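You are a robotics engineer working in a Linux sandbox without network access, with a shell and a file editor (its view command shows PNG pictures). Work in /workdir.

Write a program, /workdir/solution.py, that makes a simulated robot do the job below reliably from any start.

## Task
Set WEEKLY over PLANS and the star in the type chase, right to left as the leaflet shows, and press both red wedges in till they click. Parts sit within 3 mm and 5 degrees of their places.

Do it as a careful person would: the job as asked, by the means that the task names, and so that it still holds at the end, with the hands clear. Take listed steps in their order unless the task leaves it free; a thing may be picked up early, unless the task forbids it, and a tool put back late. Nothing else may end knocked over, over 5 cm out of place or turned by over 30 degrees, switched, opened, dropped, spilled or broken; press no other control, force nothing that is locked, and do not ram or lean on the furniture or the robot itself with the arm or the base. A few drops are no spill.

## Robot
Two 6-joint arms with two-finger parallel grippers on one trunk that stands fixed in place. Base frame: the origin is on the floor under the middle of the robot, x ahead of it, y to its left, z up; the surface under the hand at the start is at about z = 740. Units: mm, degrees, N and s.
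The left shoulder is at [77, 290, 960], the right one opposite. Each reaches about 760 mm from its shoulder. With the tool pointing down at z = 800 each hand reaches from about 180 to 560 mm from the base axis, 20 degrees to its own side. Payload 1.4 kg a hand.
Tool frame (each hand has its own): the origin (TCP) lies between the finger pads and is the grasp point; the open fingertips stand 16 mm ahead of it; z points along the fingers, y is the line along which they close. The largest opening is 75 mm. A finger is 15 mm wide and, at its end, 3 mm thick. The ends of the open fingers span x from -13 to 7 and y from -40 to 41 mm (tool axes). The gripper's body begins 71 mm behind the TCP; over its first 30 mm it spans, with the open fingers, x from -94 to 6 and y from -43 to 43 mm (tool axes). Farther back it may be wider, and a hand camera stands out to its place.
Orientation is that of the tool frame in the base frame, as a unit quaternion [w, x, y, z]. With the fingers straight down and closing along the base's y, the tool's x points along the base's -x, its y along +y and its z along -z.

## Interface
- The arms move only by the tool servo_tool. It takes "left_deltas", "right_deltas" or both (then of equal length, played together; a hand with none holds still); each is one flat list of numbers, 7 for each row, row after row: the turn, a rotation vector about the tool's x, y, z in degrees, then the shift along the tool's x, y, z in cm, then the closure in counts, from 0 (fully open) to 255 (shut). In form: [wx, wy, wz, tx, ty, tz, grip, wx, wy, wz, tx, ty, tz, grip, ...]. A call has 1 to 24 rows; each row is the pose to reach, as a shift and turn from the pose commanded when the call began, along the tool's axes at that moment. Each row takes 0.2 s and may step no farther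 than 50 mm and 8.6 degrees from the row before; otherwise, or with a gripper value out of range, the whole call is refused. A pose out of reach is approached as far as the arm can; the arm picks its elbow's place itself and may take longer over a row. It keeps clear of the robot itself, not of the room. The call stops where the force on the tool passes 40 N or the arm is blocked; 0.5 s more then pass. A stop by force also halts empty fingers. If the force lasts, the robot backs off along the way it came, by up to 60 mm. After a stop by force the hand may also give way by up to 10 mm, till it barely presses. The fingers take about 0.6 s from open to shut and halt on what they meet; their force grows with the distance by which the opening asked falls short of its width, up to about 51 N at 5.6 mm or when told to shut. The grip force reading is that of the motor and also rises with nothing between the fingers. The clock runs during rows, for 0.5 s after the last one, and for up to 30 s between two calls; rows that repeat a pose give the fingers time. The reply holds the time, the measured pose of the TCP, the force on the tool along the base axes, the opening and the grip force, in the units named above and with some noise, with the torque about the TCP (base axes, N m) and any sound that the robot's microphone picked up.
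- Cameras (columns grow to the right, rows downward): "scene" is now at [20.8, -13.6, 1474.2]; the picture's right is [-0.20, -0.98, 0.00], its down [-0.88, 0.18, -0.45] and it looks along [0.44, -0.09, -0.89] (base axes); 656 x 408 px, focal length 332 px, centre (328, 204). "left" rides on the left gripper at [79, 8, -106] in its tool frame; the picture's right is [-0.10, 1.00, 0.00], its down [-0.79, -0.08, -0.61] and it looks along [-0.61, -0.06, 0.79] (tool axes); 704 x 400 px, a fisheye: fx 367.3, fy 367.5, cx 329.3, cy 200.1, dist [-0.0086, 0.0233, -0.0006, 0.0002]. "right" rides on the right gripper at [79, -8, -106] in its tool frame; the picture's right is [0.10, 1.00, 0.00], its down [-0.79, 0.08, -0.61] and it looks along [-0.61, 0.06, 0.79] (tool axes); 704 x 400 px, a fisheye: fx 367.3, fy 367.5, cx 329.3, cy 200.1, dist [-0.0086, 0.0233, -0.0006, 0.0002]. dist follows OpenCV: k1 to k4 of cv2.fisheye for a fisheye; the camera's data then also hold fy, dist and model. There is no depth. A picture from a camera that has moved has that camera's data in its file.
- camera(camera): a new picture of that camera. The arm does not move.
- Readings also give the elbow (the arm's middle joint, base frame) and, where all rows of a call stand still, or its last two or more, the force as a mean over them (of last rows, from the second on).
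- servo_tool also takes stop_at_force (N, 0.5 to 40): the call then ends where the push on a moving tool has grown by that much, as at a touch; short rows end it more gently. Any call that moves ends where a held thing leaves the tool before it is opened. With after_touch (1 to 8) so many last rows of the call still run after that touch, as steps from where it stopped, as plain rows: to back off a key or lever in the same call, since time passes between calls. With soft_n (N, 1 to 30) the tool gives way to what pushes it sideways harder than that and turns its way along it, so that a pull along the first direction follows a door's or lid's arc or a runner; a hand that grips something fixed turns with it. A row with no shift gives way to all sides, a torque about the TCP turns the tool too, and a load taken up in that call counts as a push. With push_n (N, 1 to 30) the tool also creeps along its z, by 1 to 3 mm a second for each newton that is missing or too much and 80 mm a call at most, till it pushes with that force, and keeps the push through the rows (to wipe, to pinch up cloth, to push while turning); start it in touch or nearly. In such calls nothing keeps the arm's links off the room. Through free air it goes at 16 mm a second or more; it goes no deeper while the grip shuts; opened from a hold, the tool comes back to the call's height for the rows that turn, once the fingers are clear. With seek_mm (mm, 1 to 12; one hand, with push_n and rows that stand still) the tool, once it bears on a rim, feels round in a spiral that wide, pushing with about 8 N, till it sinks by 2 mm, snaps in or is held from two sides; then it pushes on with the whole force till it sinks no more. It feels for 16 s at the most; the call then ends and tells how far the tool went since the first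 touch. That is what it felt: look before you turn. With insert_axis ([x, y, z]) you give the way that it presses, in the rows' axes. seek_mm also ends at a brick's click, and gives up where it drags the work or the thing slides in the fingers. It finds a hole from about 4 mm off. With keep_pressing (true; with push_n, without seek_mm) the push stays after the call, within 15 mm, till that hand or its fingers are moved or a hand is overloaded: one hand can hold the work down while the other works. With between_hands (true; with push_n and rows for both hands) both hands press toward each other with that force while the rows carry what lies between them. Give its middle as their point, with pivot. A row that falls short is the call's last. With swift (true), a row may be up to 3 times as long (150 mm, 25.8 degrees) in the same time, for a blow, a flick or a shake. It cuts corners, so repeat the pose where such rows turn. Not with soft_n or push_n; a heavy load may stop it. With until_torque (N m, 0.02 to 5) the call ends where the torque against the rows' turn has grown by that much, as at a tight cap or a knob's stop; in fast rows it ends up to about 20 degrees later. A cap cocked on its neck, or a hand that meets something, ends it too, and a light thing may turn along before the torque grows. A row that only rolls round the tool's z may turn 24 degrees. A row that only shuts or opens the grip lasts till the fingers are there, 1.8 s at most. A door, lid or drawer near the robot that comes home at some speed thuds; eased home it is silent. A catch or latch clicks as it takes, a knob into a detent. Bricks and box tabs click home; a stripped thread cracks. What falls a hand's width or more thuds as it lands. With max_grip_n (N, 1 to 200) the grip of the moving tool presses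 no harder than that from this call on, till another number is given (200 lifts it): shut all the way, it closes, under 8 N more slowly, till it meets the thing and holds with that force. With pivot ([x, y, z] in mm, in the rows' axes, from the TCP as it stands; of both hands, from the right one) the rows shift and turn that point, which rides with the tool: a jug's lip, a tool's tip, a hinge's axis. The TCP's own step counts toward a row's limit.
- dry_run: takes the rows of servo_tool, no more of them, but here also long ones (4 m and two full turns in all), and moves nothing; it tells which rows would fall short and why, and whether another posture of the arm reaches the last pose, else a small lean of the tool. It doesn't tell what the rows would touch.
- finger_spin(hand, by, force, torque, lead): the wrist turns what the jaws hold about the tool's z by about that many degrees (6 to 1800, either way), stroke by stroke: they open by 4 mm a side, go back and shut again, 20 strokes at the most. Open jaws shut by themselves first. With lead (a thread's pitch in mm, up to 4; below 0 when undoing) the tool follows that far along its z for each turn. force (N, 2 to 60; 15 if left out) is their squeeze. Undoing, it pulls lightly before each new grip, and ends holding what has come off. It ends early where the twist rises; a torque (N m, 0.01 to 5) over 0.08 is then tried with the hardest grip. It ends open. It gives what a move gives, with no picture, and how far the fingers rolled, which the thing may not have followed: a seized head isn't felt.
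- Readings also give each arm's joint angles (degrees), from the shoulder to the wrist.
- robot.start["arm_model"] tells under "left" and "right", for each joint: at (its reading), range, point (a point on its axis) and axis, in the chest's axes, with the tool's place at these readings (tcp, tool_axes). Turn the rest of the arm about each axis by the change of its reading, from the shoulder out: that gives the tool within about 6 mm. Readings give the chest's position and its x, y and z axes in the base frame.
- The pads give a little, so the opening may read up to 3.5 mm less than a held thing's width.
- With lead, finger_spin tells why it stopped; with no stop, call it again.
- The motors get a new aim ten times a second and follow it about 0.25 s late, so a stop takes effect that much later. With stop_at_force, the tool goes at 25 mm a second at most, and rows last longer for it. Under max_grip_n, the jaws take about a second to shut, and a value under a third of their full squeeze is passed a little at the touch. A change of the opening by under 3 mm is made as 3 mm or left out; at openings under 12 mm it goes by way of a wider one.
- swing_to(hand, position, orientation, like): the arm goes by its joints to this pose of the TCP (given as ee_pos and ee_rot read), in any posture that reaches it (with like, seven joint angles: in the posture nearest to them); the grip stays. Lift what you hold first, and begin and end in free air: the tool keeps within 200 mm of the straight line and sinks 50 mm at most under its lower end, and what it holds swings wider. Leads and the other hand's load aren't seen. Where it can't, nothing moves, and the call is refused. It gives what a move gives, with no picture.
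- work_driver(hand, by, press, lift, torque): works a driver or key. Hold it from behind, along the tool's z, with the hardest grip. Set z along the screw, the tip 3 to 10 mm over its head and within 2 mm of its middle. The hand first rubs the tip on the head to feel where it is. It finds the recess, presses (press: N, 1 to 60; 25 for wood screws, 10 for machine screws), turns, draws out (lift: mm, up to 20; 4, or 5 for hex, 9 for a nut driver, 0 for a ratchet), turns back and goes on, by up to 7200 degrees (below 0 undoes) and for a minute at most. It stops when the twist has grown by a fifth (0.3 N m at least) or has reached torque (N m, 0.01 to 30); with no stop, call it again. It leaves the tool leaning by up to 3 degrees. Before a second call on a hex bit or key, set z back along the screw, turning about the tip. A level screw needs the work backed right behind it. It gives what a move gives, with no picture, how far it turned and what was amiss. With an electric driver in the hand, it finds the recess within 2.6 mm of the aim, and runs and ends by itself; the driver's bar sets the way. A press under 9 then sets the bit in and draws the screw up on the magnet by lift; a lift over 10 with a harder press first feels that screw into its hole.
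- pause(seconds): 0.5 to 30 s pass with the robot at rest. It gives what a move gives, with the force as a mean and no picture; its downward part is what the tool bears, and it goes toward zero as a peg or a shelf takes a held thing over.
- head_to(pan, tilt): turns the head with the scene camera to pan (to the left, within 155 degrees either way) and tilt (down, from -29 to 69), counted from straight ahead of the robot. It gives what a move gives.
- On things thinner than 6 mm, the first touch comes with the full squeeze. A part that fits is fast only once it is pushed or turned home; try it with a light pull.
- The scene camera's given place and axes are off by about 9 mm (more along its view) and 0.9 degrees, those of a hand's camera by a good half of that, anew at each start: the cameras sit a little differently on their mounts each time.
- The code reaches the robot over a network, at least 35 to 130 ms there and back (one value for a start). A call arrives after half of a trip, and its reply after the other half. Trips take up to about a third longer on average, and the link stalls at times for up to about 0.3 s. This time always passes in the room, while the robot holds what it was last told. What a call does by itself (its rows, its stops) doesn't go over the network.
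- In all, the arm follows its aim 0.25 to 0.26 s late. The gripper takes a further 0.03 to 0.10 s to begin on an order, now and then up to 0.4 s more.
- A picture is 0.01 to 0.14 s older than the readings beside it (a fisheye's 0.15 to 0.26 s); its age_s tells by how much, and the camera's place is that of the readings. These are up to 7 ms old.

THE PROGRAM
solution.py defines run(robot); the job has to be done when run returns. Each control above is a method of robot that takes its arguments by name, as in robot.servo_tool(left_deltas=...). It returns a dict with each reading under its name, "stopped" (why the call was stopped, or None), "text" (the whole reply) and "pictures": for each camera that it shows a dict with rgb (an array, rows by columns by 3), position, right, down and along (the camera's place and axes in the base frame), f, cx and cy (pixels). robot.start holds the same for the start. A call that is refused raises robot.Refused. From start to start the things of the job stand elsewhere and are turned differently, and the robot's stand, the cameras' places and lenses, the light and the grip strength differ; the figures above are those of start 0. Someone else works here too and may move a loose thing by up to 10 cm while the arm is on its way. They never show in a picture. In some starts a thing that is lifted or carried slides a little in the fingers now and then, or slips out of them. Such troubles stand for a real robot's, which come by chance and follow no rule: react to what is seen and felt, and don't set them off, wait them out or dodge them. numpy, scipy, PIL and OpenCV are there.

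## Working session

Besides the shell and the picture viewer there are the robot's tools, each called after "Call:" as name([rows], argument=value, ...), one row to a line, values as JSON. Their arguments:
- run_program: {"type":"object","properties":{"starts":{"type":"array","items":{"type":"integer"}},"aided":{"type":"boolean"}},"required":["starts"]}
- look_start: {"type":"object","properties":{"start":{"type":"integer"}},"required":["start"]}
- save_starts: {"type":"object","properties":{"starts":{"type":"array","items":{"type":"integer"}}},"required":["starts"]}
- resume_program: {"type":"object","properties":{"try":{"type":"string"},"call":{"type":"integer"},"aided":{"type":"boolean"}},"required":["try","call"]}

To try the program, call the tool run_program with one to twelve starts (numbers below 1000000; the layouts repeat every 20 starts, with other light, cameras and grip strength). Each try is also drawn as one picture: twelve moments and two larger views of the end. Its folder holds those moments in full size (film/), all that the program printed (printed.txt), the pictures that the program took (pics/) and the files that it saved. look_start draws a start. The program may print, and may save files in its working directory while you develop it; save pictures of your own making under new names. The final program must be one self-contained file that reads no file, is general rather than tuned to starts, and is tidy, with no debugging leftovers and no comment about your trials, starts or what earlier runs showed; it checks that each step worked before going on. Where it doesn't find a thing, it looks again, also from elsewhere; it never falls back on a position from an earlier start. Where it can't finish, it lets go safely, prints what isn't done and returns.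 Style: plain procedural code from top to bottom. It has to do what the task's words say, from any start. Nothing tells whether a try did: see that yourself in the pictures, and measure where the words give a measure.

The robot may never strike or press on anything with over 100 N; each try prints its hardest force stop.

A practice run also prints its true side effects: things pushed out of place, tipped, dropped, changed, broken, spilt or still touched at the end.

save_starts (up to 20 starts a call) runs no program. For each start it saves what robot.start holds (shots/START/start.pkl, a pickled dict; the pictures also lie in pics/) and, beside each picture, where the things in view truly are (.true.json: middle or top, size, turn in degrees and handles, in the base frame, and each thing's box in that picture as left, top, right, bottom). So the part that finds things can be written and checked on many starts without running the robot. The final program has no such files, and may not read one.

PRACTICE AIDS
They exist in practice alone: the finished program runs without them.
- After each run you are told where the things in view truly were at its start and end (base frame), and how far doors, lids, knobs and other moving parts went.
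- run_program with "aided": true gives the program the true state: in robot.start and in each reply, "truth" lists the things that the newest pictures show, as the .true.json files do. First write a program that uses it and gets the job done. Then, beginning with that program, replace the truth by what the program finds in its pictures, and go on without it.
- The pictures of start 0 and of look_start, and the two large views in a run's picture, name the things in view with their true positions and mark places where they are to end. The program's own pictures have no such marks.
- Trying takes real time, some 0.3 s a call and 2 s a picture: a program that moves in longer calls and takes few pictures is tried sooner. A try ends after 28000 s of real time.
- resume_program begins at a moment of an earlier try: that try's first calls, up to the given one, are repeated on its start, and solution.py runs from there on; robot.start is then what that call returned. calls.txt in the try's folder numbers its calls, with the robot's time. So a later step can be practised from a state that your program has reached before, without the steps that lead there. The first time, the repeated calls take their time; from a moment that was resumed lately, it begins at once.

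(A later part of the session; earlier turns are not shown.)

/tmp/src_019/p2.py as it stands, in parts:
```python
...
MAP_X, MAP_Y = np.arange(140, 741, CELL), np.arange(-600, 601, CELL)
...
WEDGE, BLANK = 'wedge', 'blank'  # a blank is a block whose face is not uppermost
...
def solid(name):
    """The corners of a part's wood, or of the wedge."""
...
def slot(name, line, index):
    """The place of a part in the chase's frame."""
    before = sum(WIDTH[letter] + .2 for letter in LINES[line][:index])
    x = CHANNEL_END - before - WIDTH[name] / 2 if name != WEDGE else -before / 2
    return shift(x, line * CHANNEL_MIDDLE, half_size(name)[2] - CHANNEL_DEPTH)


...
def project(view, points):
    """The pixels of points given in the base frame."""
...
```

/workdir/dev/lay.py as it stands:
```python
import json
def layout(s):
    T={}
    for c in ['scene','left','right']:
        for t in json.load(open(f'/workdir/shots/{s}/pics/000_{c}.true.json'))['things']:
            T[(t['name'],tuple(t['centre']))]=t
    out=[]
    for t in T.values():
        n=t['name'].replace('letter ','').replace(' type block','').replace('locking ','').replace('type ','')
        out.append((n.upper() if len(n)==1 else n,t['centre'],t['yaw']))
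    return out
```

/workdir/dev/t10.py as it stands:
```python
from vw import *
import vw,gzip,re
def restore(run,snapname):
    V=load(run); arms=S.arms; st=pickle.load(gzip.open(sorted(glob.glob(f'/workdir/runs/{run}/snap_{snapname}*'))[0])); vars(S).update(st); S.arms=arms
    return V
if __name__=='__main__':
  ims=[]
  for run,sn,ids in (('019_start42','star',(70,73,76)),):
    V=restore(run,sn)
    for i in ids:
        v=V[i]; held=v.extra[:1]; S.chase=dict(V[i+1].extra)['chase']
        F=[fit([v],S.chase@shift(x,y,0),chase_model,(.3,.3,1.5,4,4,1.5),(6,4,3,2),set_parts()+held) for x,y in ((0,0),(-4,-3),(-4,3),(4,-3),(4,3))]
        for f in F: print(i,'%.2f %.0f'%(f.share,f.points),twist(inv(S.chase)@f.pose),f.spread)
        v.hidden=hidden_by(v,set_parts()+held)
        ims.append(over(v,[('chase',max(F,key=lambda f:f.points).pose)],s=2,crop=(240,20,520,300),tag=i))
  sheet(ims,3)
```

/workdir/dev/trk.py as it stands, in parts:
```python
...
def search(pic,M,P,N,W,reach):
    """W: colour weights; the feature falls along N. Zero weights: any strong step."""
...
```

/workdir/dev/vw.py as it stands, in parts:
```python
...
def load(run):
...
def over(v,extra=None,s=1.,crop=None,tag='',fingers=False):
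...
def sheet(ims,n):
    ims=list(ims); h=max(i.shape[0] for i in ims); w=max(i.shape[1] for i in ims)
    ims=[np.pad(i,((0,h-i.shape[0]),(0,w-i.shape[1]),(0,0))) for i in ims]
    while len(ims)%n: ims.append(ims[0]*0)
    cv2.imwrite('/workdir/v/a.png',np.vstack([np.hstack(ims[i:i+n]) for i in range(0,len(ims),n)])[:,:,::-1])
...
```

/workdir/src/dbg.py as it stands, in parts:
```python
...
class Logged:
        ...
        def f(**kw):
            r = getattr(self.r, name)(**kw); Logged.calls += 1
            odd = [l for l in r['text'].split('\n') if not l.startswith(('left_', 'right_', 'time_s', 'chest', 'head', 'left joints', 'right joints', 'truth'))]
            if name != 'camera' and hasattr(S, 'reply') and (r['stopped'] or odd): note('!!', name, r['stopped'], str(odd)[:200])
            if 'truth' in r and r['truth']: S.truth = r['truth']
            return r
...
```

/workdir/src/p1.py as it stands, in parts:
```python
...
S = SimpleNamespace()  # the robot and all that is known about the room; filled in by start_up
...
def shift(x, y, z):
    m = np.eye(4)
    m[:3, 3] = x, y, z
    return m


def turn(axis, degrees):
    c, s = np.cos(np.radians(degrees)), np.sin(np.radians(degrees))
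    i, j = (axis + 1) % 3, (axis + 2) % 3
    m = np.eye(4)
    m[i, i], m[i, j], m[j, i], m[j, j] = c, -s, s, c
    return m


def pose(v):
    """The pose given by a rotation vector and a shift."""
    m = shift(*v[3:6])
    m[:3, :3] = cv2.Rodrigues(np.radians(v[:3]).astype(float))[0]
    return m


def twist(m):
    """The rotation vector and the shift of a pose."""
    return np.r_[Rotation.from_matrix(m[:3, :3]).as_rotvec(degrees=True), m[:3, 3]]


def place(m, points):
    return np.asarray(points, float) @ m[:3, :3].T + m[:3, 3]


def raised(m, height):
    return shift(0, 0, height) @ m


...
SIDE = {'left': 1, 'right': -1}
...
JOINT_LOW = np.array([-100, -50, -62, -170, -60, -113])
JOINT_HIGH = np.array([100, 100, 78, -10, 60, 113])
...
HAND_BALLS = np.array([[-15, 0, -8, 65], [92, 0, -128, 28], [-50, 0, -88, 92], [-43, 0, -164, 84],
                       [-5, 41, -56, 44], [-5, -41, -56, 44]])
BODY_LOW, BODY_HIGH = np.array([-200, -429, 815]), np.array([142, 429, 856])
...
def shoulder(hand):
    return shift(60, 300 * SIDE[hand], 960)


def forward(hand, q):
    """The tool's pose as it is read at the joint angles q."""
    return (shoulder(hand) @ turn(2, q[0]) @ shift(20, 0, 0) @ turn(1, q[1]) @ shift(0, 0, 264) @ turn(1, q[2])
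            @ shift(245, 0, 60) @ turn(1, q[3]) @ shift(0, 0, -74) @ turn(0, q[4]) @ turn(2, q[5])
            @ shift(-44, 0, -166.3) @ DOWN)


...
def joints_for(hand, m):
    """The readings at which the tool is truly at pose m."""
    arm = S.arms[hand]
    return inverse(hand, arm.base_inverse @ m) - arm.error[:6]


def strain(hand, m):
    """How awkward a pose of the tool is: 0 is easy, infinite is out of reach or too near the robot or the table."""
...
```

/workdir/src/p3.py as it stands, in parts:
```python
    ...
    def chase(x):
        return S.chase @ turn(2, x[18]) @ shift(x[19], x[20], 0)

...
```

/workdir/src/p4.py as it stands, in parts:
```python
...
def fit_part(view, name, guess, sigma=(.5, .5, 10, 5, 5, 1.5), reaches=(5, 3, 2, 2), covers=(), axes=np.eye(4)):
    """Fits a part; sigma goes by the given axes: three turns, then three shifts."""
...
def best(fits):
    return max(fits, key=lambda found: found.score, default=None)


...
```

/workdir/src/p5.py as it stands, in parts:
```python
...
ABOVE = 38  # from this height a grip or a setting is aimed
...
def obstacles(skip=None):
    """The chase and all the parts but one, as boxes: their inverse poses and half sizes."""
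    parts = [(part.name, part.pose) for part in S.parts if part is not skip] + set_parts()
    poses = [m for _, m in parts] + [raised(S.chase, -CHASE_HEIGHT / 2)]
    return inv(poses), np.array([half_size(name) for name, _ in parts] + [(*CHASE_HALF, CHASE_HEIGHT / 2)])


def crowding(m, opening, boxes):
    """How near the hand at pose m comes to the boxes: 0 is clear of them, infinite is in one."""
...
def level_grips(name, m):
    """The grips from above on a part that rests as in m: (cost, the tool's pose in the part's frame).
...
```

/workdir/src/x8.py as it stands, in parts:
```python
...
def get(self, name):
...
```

```bash
cd /workdir; grep -n "TESTDROP" runs/021_start59/notes.txt; grep -A40 "TESTDROP" runs/021_start59/notes.txt | tail -42 | cut -c1-230
```

```text
27: 220.9 #104 p31 TESTDROP [451.9, -136.8, 809.2]
34: 256.7 #123 p32 TESTDROP [483.6, 251.1, 820.0]
41: 283.2 #136 p34 TESTDROP [434.8, 49.5, 825.2]
 281.8 #133 p34 grip 23.20 [ 0.  -0.1  0.1 -1.2  0.2 -1.1]
 283.2 #136 p34 TESTDROP [434.8, 49.5, 825.2]
 291.5 #138 p34 dropped 0.00 [437.9  60. ] T[[ 9.  15.9  3.5 60.8] tilt 136]
 294.9 #140 p35 survey left [386.5 115.3 947.6] 19.13 L S K A R blank T wedge M L wedge N P * Y
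 298.2 #142 p36 survey left [386.5 115.3 947.6] 63.21 L S K A R blank T wedge M L wedge N P * Y
 303.3 #144 p37 survey left [383.2 178.4 904.8] 24.07 L S K A R blank T wedge M L wedge N * Y P
 312.8 #147 p38 survey left [373.4  62.5 904.8] 5.84 L S K A R blank T wedge M L wedge N * Y P
 315.9 #149 p39 survey left [288.6 -14.8 904.8] 0.84 L K A R blank T wedge M L wedge N * Y P E S
 315.9 #149 p39 ===== E right 10.40 [  -0.1    0.2 -156.9  480.9 -163.1  757.1] lean 0.16 [  -0.    -0.  -150.   452.   -52.   751.5]
 328.6 #154 p40 sight 0.64 [0.8 0.9 1.4 1.5 0.  2.6] T[[-0.5  0.3 -0.9 -1.7] tilt 0]
 334.6 #158 p40 down [-0.2  0.1 -0.   1.1 -0.1  0.7]
 336.0 #159 p40 grip 23.20 [-0.2  0.1 -0.   1.4  0.   0.7]
 343.5 #163 p40 put [-0.4 -0.8 -0.  -2.4  1.2 -1.8]
 348.7 #167 p41 ===== E left 1.21 [   0.6    0.3 -149.5  454.   -50.4  754.2] lean 6.49 None
 365.6 #173 p42 sight 0.50 [ 0.7 -1.  -0.5 -1.2 -0.   1.1] T[[ 0.   0.9 -2.5 -3.3] tilt 0]
 374.2 #179 p42 settle [-0.7 -0.4 -0.2  1.6  2.5  1.2] [ 0.   0.   0.  -0.7  0.   0. ] [ 0.1 -0.1  0.1 -0.2  0.   0.1] [ 0.   0.1 -0.2 -1.2  0.1 -0.2]
 374.2 #179 p42 down [ 0.6  0.4 -0.  -1.  -2.5 -1.4]
 375.6 #180 p42 grip 23.00 [ 0.4  0.5  0.1 -1.2 -1.  -1.7]
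 385.5 #184 p43 inhand 0.59 [-0.  -1.6  0.1 -1.3 -0.8 -0.6] 0.60 [-0.1 -1.5  0.1 -1.2 -0.8 -0.8] T[[-0.2 -0.6  0.2 -4.1] tilt 2]
 385.5 #184 p43 chase 0.86 129.02 [ 0.2  0.1 -0.  -1.4  0.8 -0.8]
 391.4 #188 p43 over [ 0.2 -0.4  0.   0.1 -1.5 -2.5]
 393.1 #189 p43 dip [-8.8  0.4  0.1 -8.  -1.6  8.1] [1.6, 0.2, 5.6]
 396.6 #190 p43 home [-0.3 -0.1 -0.1 -6.5  0.  -0.6] 8.70 [-4.4, 2.9, 5.0]
 398.7 #191 p43 slide [ 0.4 -1.  -0.3  2.4  0.3  0.4] [-13.1, 2.3, 1.7]
 403.5 #195 p44 chase 0.83 125.14 [0.  0.  0.1 1.1 0.6 0.6]
 403.5 #195 p44 RESULT E 0.55 [-0.3  0.1  0.2 -0.5  0.3  0.5] 0.57 [-0.8  1.   0.4 -1.1  0.2  1.8] T[[ 0.  -0.7 -0.2  0.5] tilt 0]
 409.2 #198 p45 inspect E left [(0.14, [-1, 0, 0], 0, -0.0), (0.14, [1, 0, 0], 0, -0.0), (0.13, [0, -1, 0], 0, -0.0), (0.13, [0, 1, 0], 0, -0.0)]
 412.1 #200 p46 inspect E left [(0.29, [0, 0, -1], 31, -0.01), (0.29, [0, 0, -1], 31, -0.01), (0.26, [0, 0, -1], -21, -0.0), (0.26, [0, 0, -1], -21, -0.0)]
 417.0 #202 p47 inspect E left [(0.47, [0, 0, -1], 31, -0.02), (0.47, [0, 0, -1], 31, -0.02), (0.41, [0, 0, -1], -21, -0.01), (0.41, [0, 0, -1], -21, -0.01)]
 417.0 #202 p47 ===== E left 34.97 [  0.6 180.    0.  219.8 359.9 751.7] lean 40.00 [ 80.2  80.2 -61.5 464.  308.  757.9]
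 424.8 #204 p48 not there
 432.9 #208 p49 survey left [226.7 302.5 904.8] 15.65 L K A R T wedge L wedge N * Y P M S
 438.2 #210 p50 survey left [187.9 374.7 960.4] 55.72 L K A R T wedge L wedge N * Y P M S
 445.2 #213 p51 survey left [213.3 337.5 904.8] 8.48 L K A R wedge L wedge N * Y P M S T
 445.2 #214 p51 !! servo_tool None ["left hand out of reach, approached as far as the arm can: row 17 (row 17: the arm would meet the robot's body; short by 1.0 mm and 4.0 degrees)"]
 449.9 #215 p51 !! servo_tool None ["left hand out of reach, approached as far as the arm can: row 1 (row 1: the arm would meet the robot's body; short by 3.0 mm and 7.0 degrees)"]
 450.7 #216 p52 survey left [226.7 302.5 904.8] 1.81 L K A R wedge L wedge N * Y P M S T
 461.1 #220 p53 survey left [370.3 416.  904.8] 121.48 L K A R wedge L wedge N * Y P M S T
 467.9 #223 p54 survey left [366.9 -81.2 905.4] 115.55 K wedge L wedge N * Y P M T A R L S
 480.8 #227 p55 survey left [373.4  62.5 904.8] 84.05 K wedge L wedge N * Y P M T A R L S
 486.0 #229 p56 survey left [458.8 312.1 947.6] 51.27 K wedge L wedge N * Y P M T A R L S
 489.5 #231 p57 survey left [270.2 452.  960.4] 45.08 K wedge L wedge N * Y P M T A R L S
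```

```bash
cd /workdir/dev; export OMP_NUM_THREADS=1; cat > /tmp/a.py <<'E'
import sys; sys.path.insert(0,'/workdir/dev')
from t10 import *
V=restore('021_start43','wedge16')
print(twist(S.chase))
for line in (1,-1):
  t=S.chase@slot(WEDGE,line,6); boxes=obstacles(); print(t[:3,3])
  for hand in SIDE:
    for cost,grip in level_grips(WEDGE,np.eye(4)):
        if abs(grip[1,1])>.9 and cost<4:
            m=t@grip; q=joints_for(hand,m); balls = place(forward(hand, q), HAND_BALLS[:, :3])
            room = (norm(balls - np.clip(balls, BODY_LOW, BODY_HIGH), axis=1) - HAND_BALLS[:, 3])
            sp=np.minimum(q - JOINT_LOW, JOINT_HIGH - q).min()
            if sp>-8 and room.min()>-5: print(line,hand,q.round(),room.round(),'%.1f %.1f %.1f'%(strain(hand,m),strain(hand,raised(m,ABOVE)),crowding(m,24,boxes)),twist(grip)[[1,3,5]])
E
python3 /tmp/a.py; grep -A14 "RESULT Y" ../runs/021_start43/notes.txt | tail -14 | cut -c1-200
```

```text
[ -0.11   0.31  54.57 279.09  25.05 761.03]
[220.01 -13.05 761.91]
1 left [-54.  27.  33. -67. -13. 108.] [14. 55. 13. 51. -2. 64.] inf inf 0.8 [-168.     -8.88   19.42]
1 left [-51.  28.  35. -71. -18. 105.] [14. 63. 17. 54.  1. 67.] inf inf 2.4 [-162.    -10.05   19.84]
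1 left [-49.  29.  37. -75. -24. 104.] [14. 70. 20. 55.  3. 69.] inf inf 5.4 [-156.    -11.32   20.07]
1 left [-47.  31.  38. -78. -30. 103.] [12. 75. 21. 55.  3. 69.] inf inf 0.9 [-150.    -16.35   20.11]
[262.43 -43.29 761.87]
-1 left [-65.  44.  -1. -33.  19. 121.] [48.  2. 24. 49. 18. 84.] inf inf 0.8 [156.    -8.51  19.06]
-1 left [-63.  41.   3. -39.  15. 118.] [50. 15. 30. 58. 22. 88.] inf inf 0.8 [162.    -8.03  19.07]
-1 left [-61.  39.   7. -44.  10. 115.] [52. 28. 36. 65. 26. 92.] inf inf 1.4 [168.    -7.63  18.9 ]
-1 left [-58.  37.  11. -49.   4. 112.] [53. 41. 41. 72. 30. 96.] 2.2 2.2 2.8 [174.    -8.07  18.54]
-1 left [-56.  36.  14. -53.  -1. 109.] [54. 53. 46. 77. 33. 99.] 0.9 0.9 0.8 [180.   -8.8  18. ]
-1 left [-54.  35.  17. -57.  -7. 107.] [ 55.  65.  51.  83.  37. 103.] 0.2 0.2 0.8 [-174.     -8.83   18.8 ]
-1 left [-51.  35.  19. -60. -13. 105.] [ 56.  76.  55.  88.  41. 107.] 0.0 0.0 0.8 [-168.     -8.88   19.42]
-1 left [-49.  36.  21. -64. -19. 103.] [ 56.  86.  59.  91.  43. 109.] 0.0 0.0 2.3 [-162.    -10.05   19.84]
-1 left [-47.  37.  22. -67. -25. 101.] [ 56.  94.  63.  95.  46. 112.] 0.0 0.0 5.7 [-156.    -11.32   20.07]
-1 left [-46.  38.  23. -70. -31. 101.] [ 53. 100.  63.  95.  46. 112.] 0.0 0.0 0.9 [-150.    -16.35   20.11]
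-1 left [-54.  33.  20. -66. -30. -70.] [ 48. 174.  28.  85. 120.  54.] 0.0 0.0 0.8 [ 0.    4.8  18.86]
-1 left [-57.  34.  17. -63. -23. -68.] [ 46. 168.  22.  78. 115.  50.] 0.9 0.0 0.8 [ 0.    3.87 19.06]
-1 left [-59.  35.  14. -60. -18. -66.] [ 45. 163.  15.  71. 111.  45.] 1.9 0.0 0.8 [ 0.    3.27 19.07]
-1 left [-62.  37.  11. -56. -12. -64.] [ 43. 158.   7.  63. 107.  41.] inf 0.6 0.8 [ 0.    2.29 18.9 ]
-1 left [-64.  39.   7. -52.  -6. -62.] [ 42. 152.  -0.  54. 102.  37.] inf 1.7 0.8 [ 0.    1.37 18.54]
-1 right [  56.   12.   55. -102.    1.    2.] [43. -4. 14. 37. 10. 79.] inf 2.6 0.8 [150.    -8.86  18.86]
-1 right [ 56.  15.  48. -93.   1.   2.] [45.  1. 20. 46. 14. 83.] inf 1.1 0.8 [156.    -8.51  19.06]
-1 right [ 56.  18.  42. -83.   1.   2.] [47.  9. 25. 55. 18. 87.] 2.7 0.6 0.8 [162.    -8.03  19.07]
-1 right [ 55.  22.  35. -75.   1.   2.] [48. 20. 30. 61. 21. 91.] 1.1 0.2 1.4 [168.    -7.63  18.9 ]
-1 right [ 55.  26.  28. -66.   1.   2.] [49. 31. 35. 67. 24. 94.] 0.5 0.0 2.8 [174.    -8.07  18.54]
-1 right [ 55.  31.  22. -58.   2.   3.] [50. 42. 38. 71. 27. 97.] 0.1 0.0 0.8 [180.   -8.8  18. ]
-1 right [ 55.  36.  15. -50.   2.   3.] [ 51.  53.  43.  76.  30. 100.] 0.0 0.0 0.8 [-174.     -8.83   18.8 ]
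-1 right [ 55.  41.   7. -42.   2.   3.] [ 51.  64.  47.  80.  33. 103.] 0.0 0.0 0.8 [-168.     -8.88   19.42]
-1 right [ 55.  46.   0. -34.   2.   3.] [ 51.  73.  50.  83.  35. 105.] 0.0 0.0 2.3 [-162.    -10.05   19.84]
-1 right [ 55.  52.  -7. -27.   2.   3.] [ 51.  81.  53.  85.  37. 106.] 0.0 0.0 5.7 [-156.    -11.32   20.07]
-1 right [ 55.  57. -13. -20.   2.   3.] [ 49.  87.  53.  85.  36. 105.] 0.0 0.6 0.9 [-150.    -16.35   20.11]
1344.9 #629 p135 inspect wedge left [(0.55, [0, 0, 1], 53, 0.0), (0.55, [0, 0, 1], 53, 0.0), (0.43, [0, 0, 1], 32, 0.0), (0.43, [0, 0, 1], 32, 0.0)]
1352.5 #632 p136 inspect wedge left [(1.23, [0, 0, 1], 53, 0.0), (1.23, [0, 0, 1], 53, 0.0), (0.92, [-1, 0, 0], -86, 0.0), (0.92, [1, 0, 0], -86, 0.0)]
1352.5 #632 p136 no move wedge 1
1359.0 #635 p137 inspect wedge left [(0.72, [0, 0, 1], 30, 0.0), (0.72, [0, 0, 1], 30, 0.0), (0.5, [-1, 0, 0], -131, 0.0), (0.5, [1, 0, 0], -131, 0.0)]
1359.0 #635 p137 no move wedge 1
1363.6 #637 p138 survey left [263.4 311.4 950.4] 18.16 T blank R M wedge wedge
1367.3 #639 p139 inspect wedge left [(0.69, [0, 0, 1], 24, 0.0), (0.69, [0, 0, 1], 24, 0.0), (0.43, [1, 0, 0], -132, 0.0), (0.43, [-1, 0, 0], -132, 0.0)]
1367.3 #639 p139 no move wedge 1
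1370.8 #641 p140 inspect wedge left [(0.64, [0, 0, 1], 58, 0.0), (0.64, [0, 0, 1], 58, 0.0), (0.45, [0, 0, 1], 35, 0.0), (0.45, [0, 0, 1], 35, 0.0)]
1370.8 #641 p140 no move wedge 1
1377.9 #644 p141 survey left [377.3 255.5 894.8] 16.94 T blank R M wedge
1384.5 #647 p142 inspect wedge left [(0.63, [0, 0, 1], 39, 0.0), (0.63, [0, 0, 1], 39, 0.0), (0.45, [0, 0, 1], 24, 0.0), (0.45, [0, 0, 1], 24, 0.0)]
1384.5 #647 p142 no move wedge 1
1391.7 #650 p143 survey left [377.3 255.5 894.8] 16.97 T blank R M wedge
```

```bash
cd /workdir; head -22 runs/019_start55/notes.txt | cut -c1-200; grep -B3 -A4 "not there" runs/019_start{43,45,54}/notes.txt | cut -c13-200; python3 - <<'E'
import sys; sys.path.insert(0,'/workdir/dev')
from lay import layout
print([(s,[ (c[1][:2],c[2]) for c in layout(s) if c[0]=='chase'][0]) for s in range(20)])
E
```

```text
  46.4 #25 p10 cal left 8 0.86 [ 0.2  0.7  0.9  1.7 -0.6  0.3 -0.  -1.1  0.  11.3  1.2 -0.3] [ 0.4 -0.3  0.2  2.4 -0.7  1.3] [  0.    0.  177.9 350.8  15.2 760. ]
  89.0 #45 p19 cal right 7 51.44 [  0.2   1.4  -1.2   2.7   0.7   7.1  -1.   -0.9   0.    5.3   3.1 -11.3] [ -0.7  -1.3   2.2 -10.6  11.5   5.1] [  -0.    -0.  -177.9  369.9   47.2  760. ]
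 134.0 #67 p29 cal right 8 1.37 [ 0.1  0.9  0.3  1.9 -0.3 -1.1  0.1 -1.1 -0.   9.  -0.8 -0.6] [ 0.3  0.6 -0.1  1.4 -5.1  7.2] [  0.    0.  175.8 386.1  95.6 760. ]
 144.6 #70 p30 survey right [368.9  78.4 914.6] 141.45 M N
 157.3 #74 p31 survey right [ 376.5 -136.5  913.2] 109.16 N S A R E M L L
 166.5 #77 p32 survey right [ 445.  -498.4  913.2] 67.99 N S A R E M L L
 172.7 #80 p33 survey right [392.1  24.  954.8] 52.12 N S A R E M L L wedge *
 177.6 #82 p34 survey right [231.1  82.  914.6] 38.38 S A R E M L L wedge wedge * N Y
 182.6 #84 p35 survey right [ 452.1 -244.8  954.8] 37.91 S R E M L wedge wedge * N Y A L
 192.7 #88 p36 survey left [360.7 494.3 904.6] 25.93 S R E M L wedge * N Y A L wedge T P E
 196.6 #90 p37 survey left [531.1 470.5 906. ] 16.30 S R E M L wedge * N Y A L wedge T P W E
 200.6 #92 p38 survey left [374.4 263.4 904.6] 12.72 S R E M L A L T P W E wedge wedge * N Y
 209.3 #95 p39 survey left [ 286.7 -100.   904.6] 12.61 S R A T P W E wedge wedge * N Y M L K L E
 209.3 #95 p39 ===== W left 7.92 [ -0.2   0.2  14.5 341.3 375.3 757.3] lean 0.23 [  0.    0.   90.  376.  280.  757.5]
 216.9 #98 p40 sight 0.66 [-0.4 -0.7  0.7 -3.3  2.9  1.4] T[[-1.2  0.8  0.5 -0.7] tilt 0]
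 220.6 #100 p40 down [-0.1  0.1 -0.1 -0.  -0.   0.5]
 222.4 #101 p40 grip 23.00 [ 0.   0.4 -0.3  0.7 -0.   1.6]
 232.2 #105 p40 put [-0.8  0.2  0.3 -0.5  1.9 -1.6]
 238.1 #109 p41 ===== W left 0.67 [  0.   -0.2  89.7 373.7 279.2 758.8] lean 0.17 None
 248.9 #113 p42 sight 0.65 [ 0.2  0.1 -0.1  1.   0.2  0.5] T[[-0.6 -1.2 -0.6 -1.3] tilt 0]
 253.5 #116 p42 down [ 0.  -0.2  0.1 -0.3  0.1  0.9]
 254.9 #117 p42 grip 23.00 [ 0.   0.   0.1 -0.3 -0.   1.2]
rt43/notes.txt- 181.6 #83 p28 RESULT W 0.67 [ 0.1 -0.3  0.2  0.2 -0.2 -0.2] 0.68 [ 0.2 -0.4  0.3  0.2 -0.2 -0.3] T[[ 0.  -0.1 -0.8  0.5] tilt 0]
rt43/notes.txt- 181.6 #83 p28 ===== E left 1.35 [  0.1   0.2 115.2 294.  229.5 750.7] lean 6.05 None
rt43/notes.txt- 188.9 #86 p29 sight 0.61 [ 0.7  0.5 -0.6  3.7  6.4 10.4] T[[ 1.4 -3.8 -0.9 -3.1] tilt 0]
rt43/notes.txt: 188.9 #86 p29 not there
rt43/notes.txt- 188.9 #86 p29 ===== E right 13.57 [  -0.    -0.1   83.9  381.8 -233.8  757.4] lean 5.97 [  -0.    -0.   -90.   312.  -360.   757.5]
rt43/notes.txt- 204.8 #92 p30 sight 0.68 [-0.4  0.1 -0.2  3.6 -0.8  1.6] T[[ 0.3  0.2  0.9 -1.1] tilt 0]
rt43/notes.txt- 208.4 #94 p30 down [0.2 0.1 0.1 0.8 1.1 1.2]
rt43/notes.txt- 209.8 #95 p30 grip 23.10 [0.1 0.2 0.1 1.  1.1 1.4]

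rt45/notes.txt- 219.0 #100 p30 chase 0.58 123.06 [ 0.1  0.1  0.1 -0.7 -1.1  0.7] [0.1 0.1 0.2]
rt45/notes.txt- 219.0 #100 p30 RESULT W 0.61 [ 0.4  0.2  0.1 -0.2 -0.   0.3] 0.62 [ 1.1  0.1 -0.  -0.1  0.1  0.5] T[[-0.  -1.3 -0.6  0.5] tilt 0]
rt45/notes.txt- 219.0 #100 p30 ===== E right 1.12 [   0.3    0.4 -125.5  504.3 -323.8  757.7] lean 0.39 None
rt45/notes.txt: 233.4 #106 p31 not there
rt45/notes.txt- 233.4 #106 p31 ===== E right 1.12 [   0.2    0.3 -124.5  451.7 -273.3  758.9] lean 0.30 None
rt45/notes.txt- 236.3 #108 p32 sight 0.72 [-0.6  0.7 -0.   0.9 -0.3  0.8] T[[-1.4  1.4 -5.1 -1.7] tilt 0]
rt45/notes.txt- 240.8 #111 p32 down [-0.3  0.3 -0.  -0.2  0.1 -0.6]
rt45/notes.txt- 242.3 #112 p32 grip 23.10 [-0.8  0.7  0.3  2.2  2.1 -0.8]

rt54/notes.txt- 732.3 #387 p69 chase 0.70 120.55 [0.1 0.  0.2 1.4 0.8 0.4] [0.4 0.1 0.2]
rt54/notes.txt- 732.3 #387 p69 RESULT N 0.54 [-0.  -0.8  0.3 -0.8 -0.5  0.3] 0.55 [-0.3 -1.2  0.3 -0.9 -0.5  0.5] T[[-180.    -1.    -0.6    0.5] tilt 0]
rt54/notes.txt- 732.3 #387 p69 ===== S right 8.93 [  -0.2   -0.   152.4  448.4 -449.9  756.6] lean 0.14 [   0.     0.     0.   508.  -264.   757.5]
rt54/notes.txt: 737.2 #389 p70 not there
rt54/notes.txt- 743.0 #392 p71 survey right [ 387.  -436.9  940.5] 17.80 T wedge * wedge M R S
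rt54/notes.txt- 743.0 #392 p71 ===== S right 9.08 [  -0.     0.2  143.9  535.2 -435.5  751.4] lean 0.14 [   0.     0.     0.   364.  -248.   757.5]
rt54/notes.txt- 749.1 #395 p72 sight 0.77 [-1.  -0.5  1.8  4.   2.4  5. ] T[[-0.7  3.8  2.4  1.7] tilt 0]
rt54/notes.txt- 755.8 #400 p72 settle [-0.2 -0.3  0.1  0.3  0.5  1.8] [0.  0.2 0.  0.  0.  0. ] [ 0.1  0.   0.  -0.1 -0.  -0. ] [-0.1  1.5  0.2 -0.1 -0.2  0. ]
[(0, ([412.0, -48.0], -42.0)), (1, ([389.0, -29.0], -55.0)), (2, ([349.0, -45.0], -110.0)), (3, ([278.0, 25.0], 55.0)), (4, ([304.0, 50.0], -28.0)), (5, ([402.0, -39.0], 173.0)), (6, ([461.0, 31.0], -171.0)), (7, ([375.0, -50.0], 170.0)), (8, ([472.0, -39.0], 147.0)), (9, ([393.0, -19.0], -34.0)), (10, ([380.0, -7.0], 39.0)), (11, ([382.0, 36.0], -108.0)), (12, ([402.0, -83.0], -173.0)), (13, ([315.0, -48.0], 111.0)), (14, ([447.0, -52.0], 54.0)), (15, ([351.0, 15.0], 177.0)), (16, ([352.0, -5.0], 28.0)), (17, ([515.0, -86.0], -12.0)), (18, ([487.0, -88.0], 145.0)), (19, ([414.0, 33.0], 7.0))]
```

```bash
cd /workdir; export OMP_NUM_THREADS=1; grep -h -A8 " inspect [A-Z]" runs/021_start{43,44,57,62,66}/notes.txt | grep " inspect \|=====\|sight\|not there" | python3 -c "
import sys,re
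L=sys.stdin.read().split('\n')
for k,l in enumerate(L[:-1]):
    if ' inspect ' in l and ' inspect ' in L[k+1]: continue
    print(re.sub(r'\s+',' ',l)[6:135].replace(', ',','))
"; python3 dev/vw.py 021_start59 35,44,45,46 1.2 "(150,0,500,300)"
```

```text
 #421 p86 inspect N left [(1.66,[0,0,-1],-5,-0.0),(1.66,[0,0,-1],-5,-0.0),(1.51,[1,0,0],8,0.08),(1.51,[-1,0,
 #421 p86 ===== N left 33.76 [-14.3 179.1 -0.1 444.7 275.4 755.5] lean 39.91 [ -0. -137.9 115.7 356. 248. 759.5]
 #423 p87 sight 0.51 [-0.5 0.2 -2.2 3.1 1.3 2.2] T[[ 0.7 -2.1 -2.6 -4.8] tilt 180]
 #451 p94 inspect N left [(1.66,[0,0,-1],14,-0.0),(1.66,[0,0,-1],14,-0.0),(1.65,[0,0,-1],8,-0.0),(1.65,[0,0,
 #451 p94 ===== N left 33.78 [-179.4 -13.4 -0.7 444.8 275. 755.3] lean 39.96 [-100. 0. 0. 356. 248. 759.5]
 #453 p95 sight 0.49 [ 1.2 -0.4 -1.5 -1.8 -0.4 -1.8] T[[-1.4 0.9 1.3 -1. ] tilt 180]
 #474 p99 inspect N left [(2.23,[0,-1,0],88,0.39),(2.23,[0,1,0],88,0.39),(2.19,[-1,0,0],88,0.39),(2.19,[1,0,
 #474 p99 ===== N left 12.96 [-90.3 1.6 -1.1 358.5 245.4 757.5] lean 40.35 [-10. 0. 0. 420. 252. 759.4]
 #476 p100 not there
 #501 p109 inspect N left [(2.2,[0,-1,0],88,0.39),(2.2,[0,1,0],88,0.39),(2.2,[1,0,0],87,0.39),(2.2,[-1,0,0],
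 #501 p109 ===== N left 17.53 [-90.3 1.8 -1.3 358.2 245.4 757.2] lean 40.33 [ -3.5 -13.1 149.5 392. 172. 753.4]
 #503 p110 not there
 #528 p119 inspect N left [(2.26,[-1,0,0],87,0.39),(2.26,[1,0,0],87,0.39),(2.23,[0,1,0],87,0.39),(2.23,[0,-1,
 #528 p119 ===== N left 16.78 [-67.9 70.6 67.3 357.9 245.4 757.8] lean 30.39 [ -3.9 14.7 29.8 420. 252. 760.3]
 #532 p120 sight 0.86 [-1.2 -0. 0. -2.4 2.6 -0.6] T[[-126.3 2.2 -3.7 -0.8] tilt 90]
 #547 p122 ===== N left 1.69 [ 0. -0.3 30.7 427.7 255.8 757.6] lean 11.73 None
 #549 p123 sight 0.68 [ 0.3 -0.8 -0.2 -1.9 0.6 0.8] T[[ 0.4 0.4 -1.7 -0.3] tilt 0]
 #258 p68 inspect K right [(1.42,[0,-1,0],62,0.36),(1.19,[0,1,0],62,0.38),(1.07,[-1,0,0],61,0.31),(0.98,[1,0,
 #258 p68 ===== K left 13.29 [-87.4 25. -24.5 325.3 -45. 752.2] lean 39.96 [ -9.1 5.2 -59.8 400. -48. 753.4]
 #265 p69 not there
 #285 p77 inspect K left [(1.99,[0,1,0],58,0.39),(1.95,[0,-1,0],58,0.39),(1.42,[-1,0,0],57,0.31),(1.4,[1,0,0
 #285 p77 ===== K left 16.69 [ 30.2 109.9 110.4 324.7 -45. 752.7] lean 29.78 [ 20. -0. 0. 288. -160. 760.9]
 #289 p78 sight 0.75 [-0.1 -1.1 0.9 0.6 3.2 0.3] T[[127.3 -6.3 -3.8 0.9] tilt 90]
 #309 p80 ===== K right 1.12 [ 0.3 0.4 -179.8 291.2 -161.4 758.5] lean 0.35 None
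 #311 p81 sight 0.75 [ 0.5 0.1 -0. 1.4 -0.4 0.8] T[[-0.2 -6.2 -0. -1.3] tilt 0]
 #218 p53 inspect E right [(2.67,[-1,0,0],162,0.39),(2.6,[-1,0,0],162,0.39),(2.34,[1,0,0],162,0.38),(2.27,[1,
 #218 p53 ===== E right 15.12 [-116.8 18.6 118.4 518.9 18.6 750.4] lean 39.22 [ -7.9 7.9 89.8 420. -268. 759. ]
 #220 p54 sight 0.44 [ 1. -0.3 0.2 -1.4 -0.8 3.4] T[[80.5 1.8 0. -1.2] tilt 90]
 #234 p55 ===== E right 2.87 [ 0.5 -0.5 89.6 420.8 -267.8 759.2] lean 18.67 None
 #238 p56 sight 0.68 [ 0.9 -1.1 -0.2 -1. -0.5 -0.2] T[[-0.4 4.8 6.3 -1.2] tilt 0]
 #269 p64 inspect E right [(1.87,[1,0,0],28,-0.25),(1.82,[-1,0,0],28,-0.25),(1.31,[0,0,-1],-57,-0.0),(1.31,[0,
 #269 p64 ===== E right 29.72 [-110.8 -28.4 -111.5 453.6 -193.8 750.8] lean 0.35 [ 23.5 -87.8 23.5 416. -268. 755.8]
 #273 p65 sight 0.66 [ 0.1 -0.3 -0.2 0.2 0.6 0.9] T[[127.1 -1. -7.1 -2.6] tilt 90]
 #295 p69 inspect E right [(2.51,[-1,0,0],-150,-0.0),(2.38,[1,0,0],-150,-0.0),(2.36,[-1,0,0],-150,-0.0),(2.15,
 #295 p69 ===== E right 14.57 [ 109.5 29.4 -111.2 416.5 -267. 756.7] lean 39.11 [ -10.5 6. 119.6 412. -160. 753. ]
 #298 p70 sight 0.40 [-0.5 -1.2 0.3 0.1 1.3 3. ] T[[128.6 0.7 -7.1 1.1] tilt 90]
 #315 p71 ===== E right 2.87 [ 0. 0. 107.1 417.8 -162.2 755.9] lean 18.01 None
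 #318 p72 sight 0.63 [ 0.7 -1. -0. -2. -0.8 -2.3] T[[-1.1 5.8 2.5 -1.7] tilt 0]
 #371 p77 inspect L right [(2.14,[0,-1,0],-48,-0.0),(1.96,[0,-1,0],-48,-0.0),(1.64,[0,1,0],-48,-0.0),(1.48,[0,
 #371 p77 ===== L right 17.24 [ -38.3 103. -103.5 432.4 -146.5 755.7] lean 29.60 [-15.7 15.7 -89. 396. 132. 760.9]
 #373 p78 sight 0.79 [-0.5 0. 1.7 -0.8 -3.7 1.4] T[[-1.7 0.4 7.4 -4.2] tilt 90]
 #392 p80 ===== L left 1.28 [ 0.2 -0.1 -88.3 398.8 133.2 757.3] lean 6.10 None
 #394 p81 sight 0.59 [-0.5 -0.9 0.2 -1.3 -1.4 2.1] T[[ 0.1 0.5 0.6 -1.4] tilt 0]
 #333 p74 inspect Y left [(1.7,[0,-1,0],80,0.35),(1.56,[0,1,0],80,0.32),(1.48,[-1,0,0],79,0.33),(1.39,[-1,0,
 #333 p74 ===== Y left 14.67 [-90.1 6.8 -7.7 410.5 110.9 751.1] lean 40.25 [ -0. -15.7 179.3 468. 176. 759.4]
 #335 p75 not there
 #359 p84 inspect Y left [(1.65,[0,-1,0],79,0.3),(1.48,[-1,0,0],79,0.27),(1.47,[0,1,0],79,0.24),(1.27,[1,0,0
 #359 p84 ===== Y left 14.20 [-90. 7.7 -8.2 407. 112.8 756.6] lean 40.22 [ -0. -15.7 179.3 468. 176. 759.4]
 #363 p85 sight 0.60 [-0.5 -1.4 -0.1 3. -2.4 -3.2] T[[-68.8 1.2 7.1 3.2] tilt 180]
 #389 p89 inspect Y left [(2.43,[-1,0,0],-89,-0.01),(2.26,[-1,0,0],-88,-0.0),(1.98,[1,0,0],-89,-0.01),(1.81,[1
 #389 p89 ===== Y left 22.60 [ 68.6 69.5 -68.7 471.1 169.3 755.9] lean 23.85 [ 27.1 15.7 -117.6 336. 96. 755. ]
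 #391 p90 sight 0.70 [ 0. 0.2 1. -0.7 -1.1 -1.5] T[[126.8 -0.4 1. 0.8] tilt 90]
 #407 p92 ===== Y right 2.81 [ 0.2 -0.4 -121.2 340.7 103.2 751.5] lean 24.00 None
 #413 p93 sight 0.60 [-0.2 0.4 -0.5 1.3 1.4 1.3] T[[ 0.7 -2.6 -0.7 -0.8] tilt 0]
```

View /workdir/v/a.png

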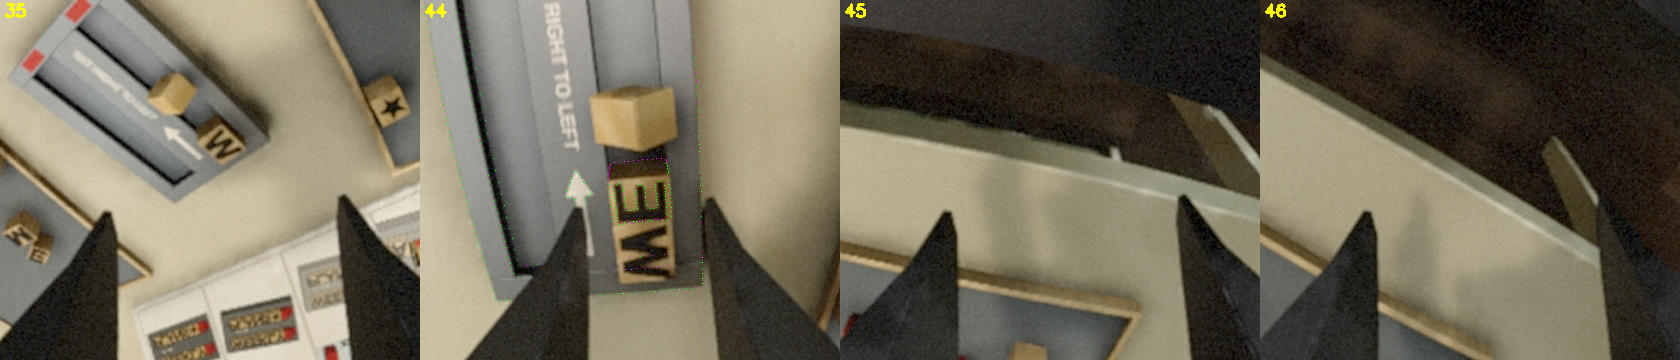

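```bash
cd /workdir/dev; export OMP_NUM_THREADS=1; cat > t12.py <<'E'
from t10 import *
ims=[]
for run,p in (('021_start43',100),('021_start43',110),('021_start44',69),('021_start66',75),('021_start43',87),('021_start66',85)):
    V=load(run); v=V[p]; L=open(f'/workdir/runs/{run}/notes.txt').read().split('\n')
    l=[l for l in L if ' ===== ' in l and int(l.split()[2][1:])<p][-1]
    name=l.split()[4]; m=pose(np.array(re.search(r'\[(.*?)\]',l).group(1).split(),float))
    F=[fit_part(v,name,shift(x,y,0)@m) for x,y in itertools.product((0,-3,3,-6,6),repeat=2)]; f=best(F)
    print(run,p,'%.2f'%f.share,f.pose[:3,3]-m[:3,3],project(v,m[:3,3]))
    im=over(v,[(name,f.pose)],s=1.8,crop=(180,40,480,300),tag=p)
    for u in project(v,place(m,solid(name))): cv2.circle(im,tuple(int(x) for x in (u+.5-[180,40])*1.8),2,(0,200,255),-1)
    ims.append(im)
sheet(ims,3)
E
python3 t12.py
```

```text
021_start43 100 0.24 [-2.1   0.19  0.07] [335.04 102.63]
021_start43 110 0.23 [-1.54 -0.52  0.8 ] [330.2   98.88]
021_start44 69 0.25 [1.18 0.51 2.55] [329.9   94.45]
021_start66 75 0.26 [ 2.38 15.01  5.53] [325.78  99.99]
021_start43 87 0.50 [-3.07  0.58 -1.1 ] [336.31 182.18]
021_start66 85 0.56 [ 2.32 -3.79  0.97] [336.98 192.82]
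```

View /workdir/v/a.png

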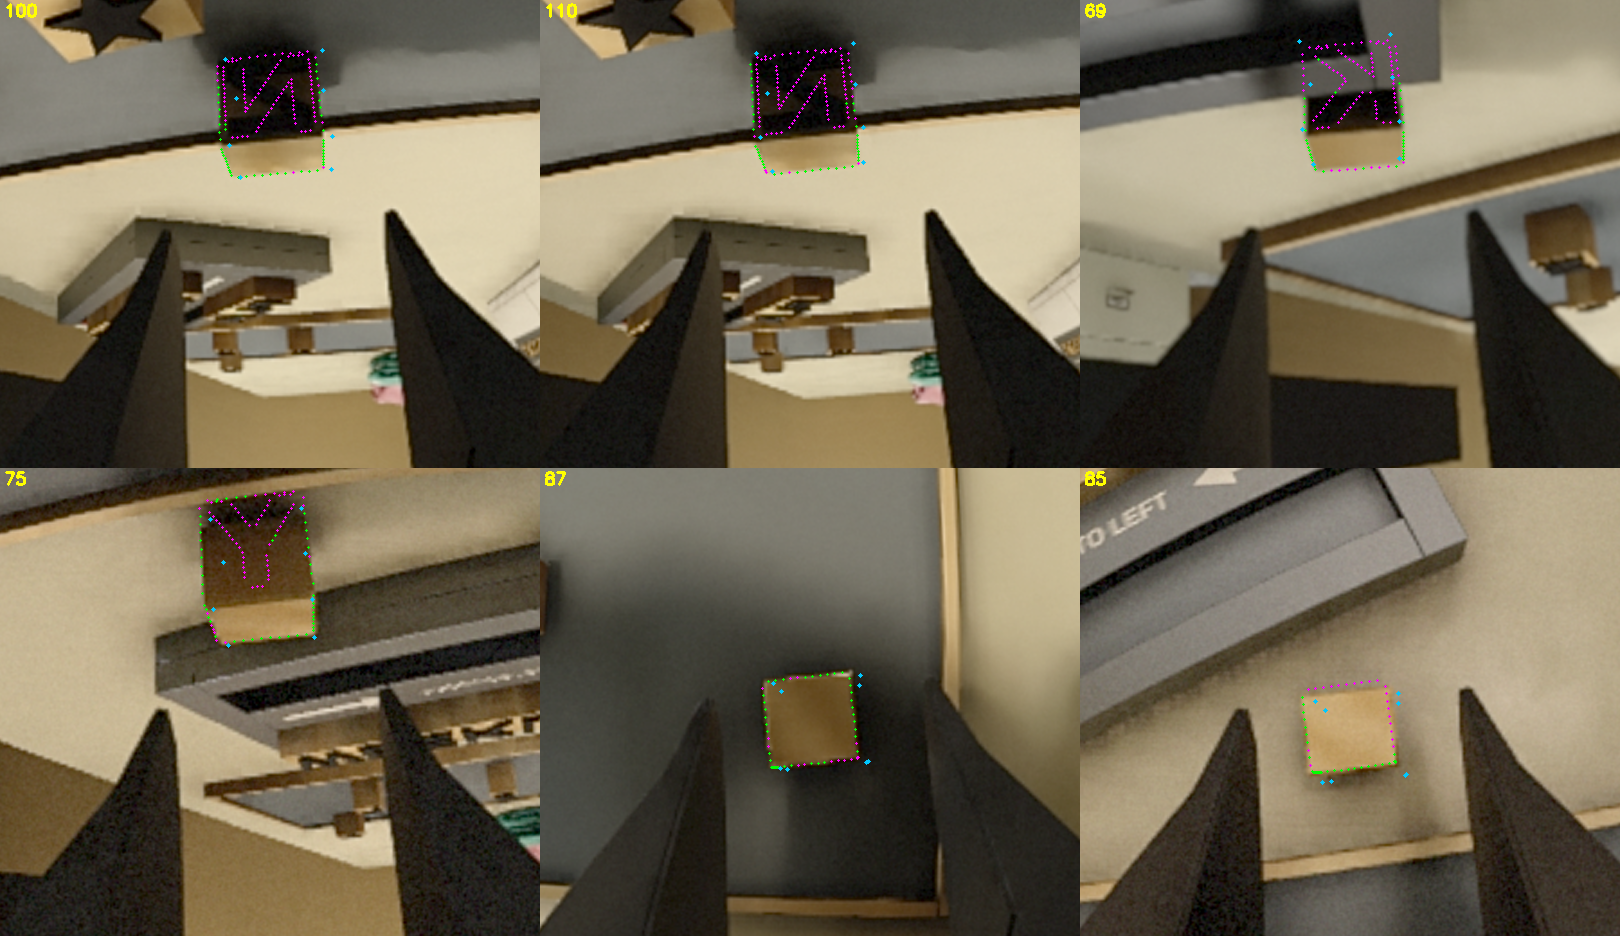

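```bash
cd /workdir; grep -A40 "heard: snap" runs/021_start66/notes.txt | grep -v "RESULT\|settle\|press" | head -22 | cut -c1-210; echo; grep -A12 "down \[.*3.2  0.8  2.1" runs/021_start62/notes.txt | cut -c1-200; grep -B3 "===== L right 17" runs/021_start62/notes.txt | cut -c1-200;  grep -B4 -A1 "forearm" runs/021_start43/notes.txt | head -12 | cut -c1-250
```

```text
1325.9 #678 p131 !! servo_tool None ['heard: snap']
1330.4 #680 p131 opened [-0.7  0.3  0.3  1.3  3.1  0.7] [-0.6, 1.2, 5.9]
1336.7 #684 p132 chase 0.88 199.62 [ 0.1 -0.1  0.1  0.4 -0.3 -1.3]
1340.7 #686 p133 inspect wedge left [(0.46, [1, 0, 0], -39, 0.0), (0.46, [-1, 0, 0], -39, 0.0), (0.42, [1, 0, 0], -39, 0.0), (0.42, [-1, 0, 0], -39, 0.0)]
1347.7 #689 p134 inspect wedge left [(1.12, [-1, 0, 0], -39, 0.0), (1.12, [1, 0, 0], -39, 0.0), (0.68, [1, 0, 0], 51, 0.0), (0.68, [-1, 0, 0], 51, 0.0)]
1359.9 #693 p135 inspect wedge left [(1.75, [-1, 0, 0], -39, 0.0), (1.75, [1, 0, 0], -39, 0.0), (1.0, [1, 0, 0], 148, 0.0), (1.0, [-1, 0, 0], 148, 0.0)]
1359.9 #693 p135 ===== wedge left 29.58 [ 31.1  86.2 -31.6 361.3 189.1 755.1] lean 24.14 [  0.   26.    0.  432.  180.  758.1]
1367.2 #696 p136 sight 0.62 [ 0.2 -0.1 -0.  -0.5  0.2 -1.4] T[[ 0.4  0.6  1.  -0. ] tilt 90]
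1373.0 #700 p136 down [ 0.1  0.1  0.1  0.8  0.3 -0.8]
1374.4 #701 p136 grip 23.00 [ 0.1  0.2  0.2  0.5 -0.3 -0.8]
1383.7 #705 p136 put [-0.  -0.3  0.2 -1.3 -0.2  0.5]
1392.0 #711 p138 inspect wedge left [(0.53, [0, 0, 1], 16, 0.0), (0.53, [0, 0, 1], 16, 0.0), (0.48, [0, 0, 1], 176, 0.0), (0.48, [0, 0, 1], 176, 0.0)]
1398.7 #714 p139 inspect wedge left [(1.25, [0, 0, 1], 16, 0.0), (1.25, [0, 0, 1], 16, 0.0), (0.77, [0, 1, 0], 90, 0.0), (0.77, [0, -1, 0], 90, 0.0)]
1398.7 #714 p139 ===== wedge left 3.01 [  -0.4   -0.1 -179.7  427.5  178.9  755.7] lean 17.77 None
1403.8 #716 p140 sight 0.63 [ 0.2  0.1 -0.5 -0.1  0.3 -0.4] T[[-179.8   -0.4   -1.4    0.7] tilt 0]
1407.4 #718 p140 down [-0.1 -0.1  0.1 -0.8  1.   0.7]
1408.8 #719 p140 grip 23.00 [-0.3 -0.1 -0.  -0.7  1.1  0.9]
1413.9 #722 p141 inhand 0.59 [ 0.   0.   0.  -0.   0.7 -0.1] 0.66 [ 0.   0.1 -0.  -0.9  0.7 -0.9] T[[-179.4    1.2   -0.8    0.1] tilt 0]
1413.9 #722 p141 chase 0.91 84.34 [-0.  -0.1 -0.2 -0.3 -0.3  1.4]
1422.5 #728 p141 over [ 0.1  0.9 -0.1  0.8  0.5  2.4]
1424.3 #729 p141 dip [ 9.  -0.6  0.1  1.8  0.7  6.1] [2.4, -1.1, 9.4]
1427.7 #730 p141 home [-0.   0.1  0.1  0.  -0.9 -1.1] 7.27 [-6.1, 4.2, 5.4]

 762.5 #364 p75 inspect L right [(0.79, [0, 1, 0], -48, 0.16), (0.79, [0, -1, 0], -48, 0.16), (0.66, [0, -1, 0], -48, 0.0), (0.66, [0, 1, 0], -48, -0.0)]
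 769.3 #367 p76 inspect L right [(1.58, [0, -1, 0], -48, 0.39), (1.44, [0, -1, 0], -48, 0.39), (1.08, [0, 1, 0], -48, -0.04), (0.96, [0, 1, 0], -48, -0.03)]
 781.2 #371 p77 inspect L right [(2.14, [0, -1, 0], -48, -0.0), (1.96, [0, -1, 0], -48, -0.0), (1.64, [0, 1, 0], -48, -0.0), (1.48, [0, 1, 0], -48, -0.0)]
 781.2 #371 p77 ===== L right 17.24 [ -38.3  103.  -103.5  432.4 -146.5  755.7] lean 29.60 [-15.7  15.7 -89.  396.  132.  760.9]
 881.1 #417 p85 inspect N left [(1.12, [0, 0, -1], -5, -0.0), (1.12, [0, 0, -1], -5, -0.0), (1.05, [0, 1, 0], 9, 0.28), (1.05, [0, -1, 0], 9, 0.28)]
 893.4 #421 p86 inspect N left [(1.66, [0, 0, -1], -5, -0.0), (1.66, [0, 0, -1], -5, -0.0), (1.51, [1, 0, 0], 8, 0.08), (1.51, [-1, 0, 0], 8, 0.08)]
 893.4 #421 p86 ===== N left 33.76 [-14.3 179.1  -0.1 444.7 275.4 755.5] lean 39.91 [  -0.  -137.9  115.7  356.   248.   759.5]
 905.2 #423 p87 sight 0.51 [-0.5  0.2 -2.2  3.1  1.3  2.2] T[[ 0.7 -2.1 -2.6 -4.8] tilt 180]
 907.6 #425 p87 !! servo_tool None ['the left forearm leant on something, up to 6 N']
 909.2 #426 p87 !! servo_tool None ['the left forearm leant on something, up to 4 N']
 910.5 #427 p87 !! servo_tool None ['the left forearm leant on something, up to 5 N']
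 911.7 #428 p87 !! servo_tool None ['the left forearm leant on something, up to 5 N']
 913.0 #428 p87 settle [ 0.3  0.6  0.5 -3.7 -2.2  6.4] [ 0.   1.1  0.  -0.4  0.   0. ] [-0.1  0.2 -0.  -0.8  0.1  0.2] [ 0.1  2.8 -0.3 -0.7 -0.4 -0.1]
```

```bash
cd /workdir/dev; export OMP_NUM_THREADS=1; cat > /tmp/a.py <<'E'
import sys; sys.path.insert(0,'/workdir/dev')
from t10 import *
V=restore('021_start43','S-14')
v=V[87]; q=v.q; print(q,v.tool)
h='left'
def pts(q):
    e=shoulder(h) @ turn(2, q[0]) @ shift(20, 0, 0) @ turn(1, q[1]) @ shift(0, 0, 264) @ turn(1, q[2]); p=e@shift(245,0,60); w=p@turn(1,q[3])@shift(0,0,-74)
    return np.array([e[:3,3],p[:3,3],w[:3,3]])
print(pts(joints_for(h,raised(v.tool,-38))), joints_for(h,raised(v.tool,-38)))
print(S.back[::10],MAP_Y[::10])
import json
for c in ('scene',):
    print([(t['name'],t['centre'],t.get('size')) for t in json.load(open(f'/workdir/shots/3/pics/000_{c}.true.json'))['things'] if 'block' not in t['name']])
E
python3 /tmp/a.py
```

```text
[-23.14  57.36 -14.11 -22.87  31.81 -51.67] [[ -0.13   0.99  -0.1  446.61]
 [  0.76   0.16   0.63 268.03]
 [  0.63   0.01  -0.77 805.12]
 [  0.     0.     0.     1.  ]]
[[ 293.48  200.09 1082.31]
 [ 485.04  118.13  940.14]
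 [ 461.34  128.27  870.77]] [-23.17  62.4  -14.33 -27.68  31.8  -51.64]
[740. 740. 740. 740. 740. 740. 740. 740. 740. 712. 516. 516. 516. 516. 516. 512. 516. 516. 516. 516. 516. 516. 580. 700. 740. 740. 732. 732. 728. 708. 700.] [-600 -560 -520 -480 -440 -400 -360 -320 -280 -240 -200 -160 -120  -80  -40    0   40   80  120  160  200  240  280  320  360  400  440  480  520  560  600]
[('type chase', [278.0, 25.0, 750.0], [178.0, 104.0, 20.0]), ('locking wedge', [291.0, 345.0, 756.0], [18.0, 24.0, 21.0]), ('locking wedge', [270.0, 264.0, 756.0], [18.0, 24.0, 21.0]), ('first type tray', [344.0, 340.0, 745.0], [260.0, 280.0, 11.0])]
```

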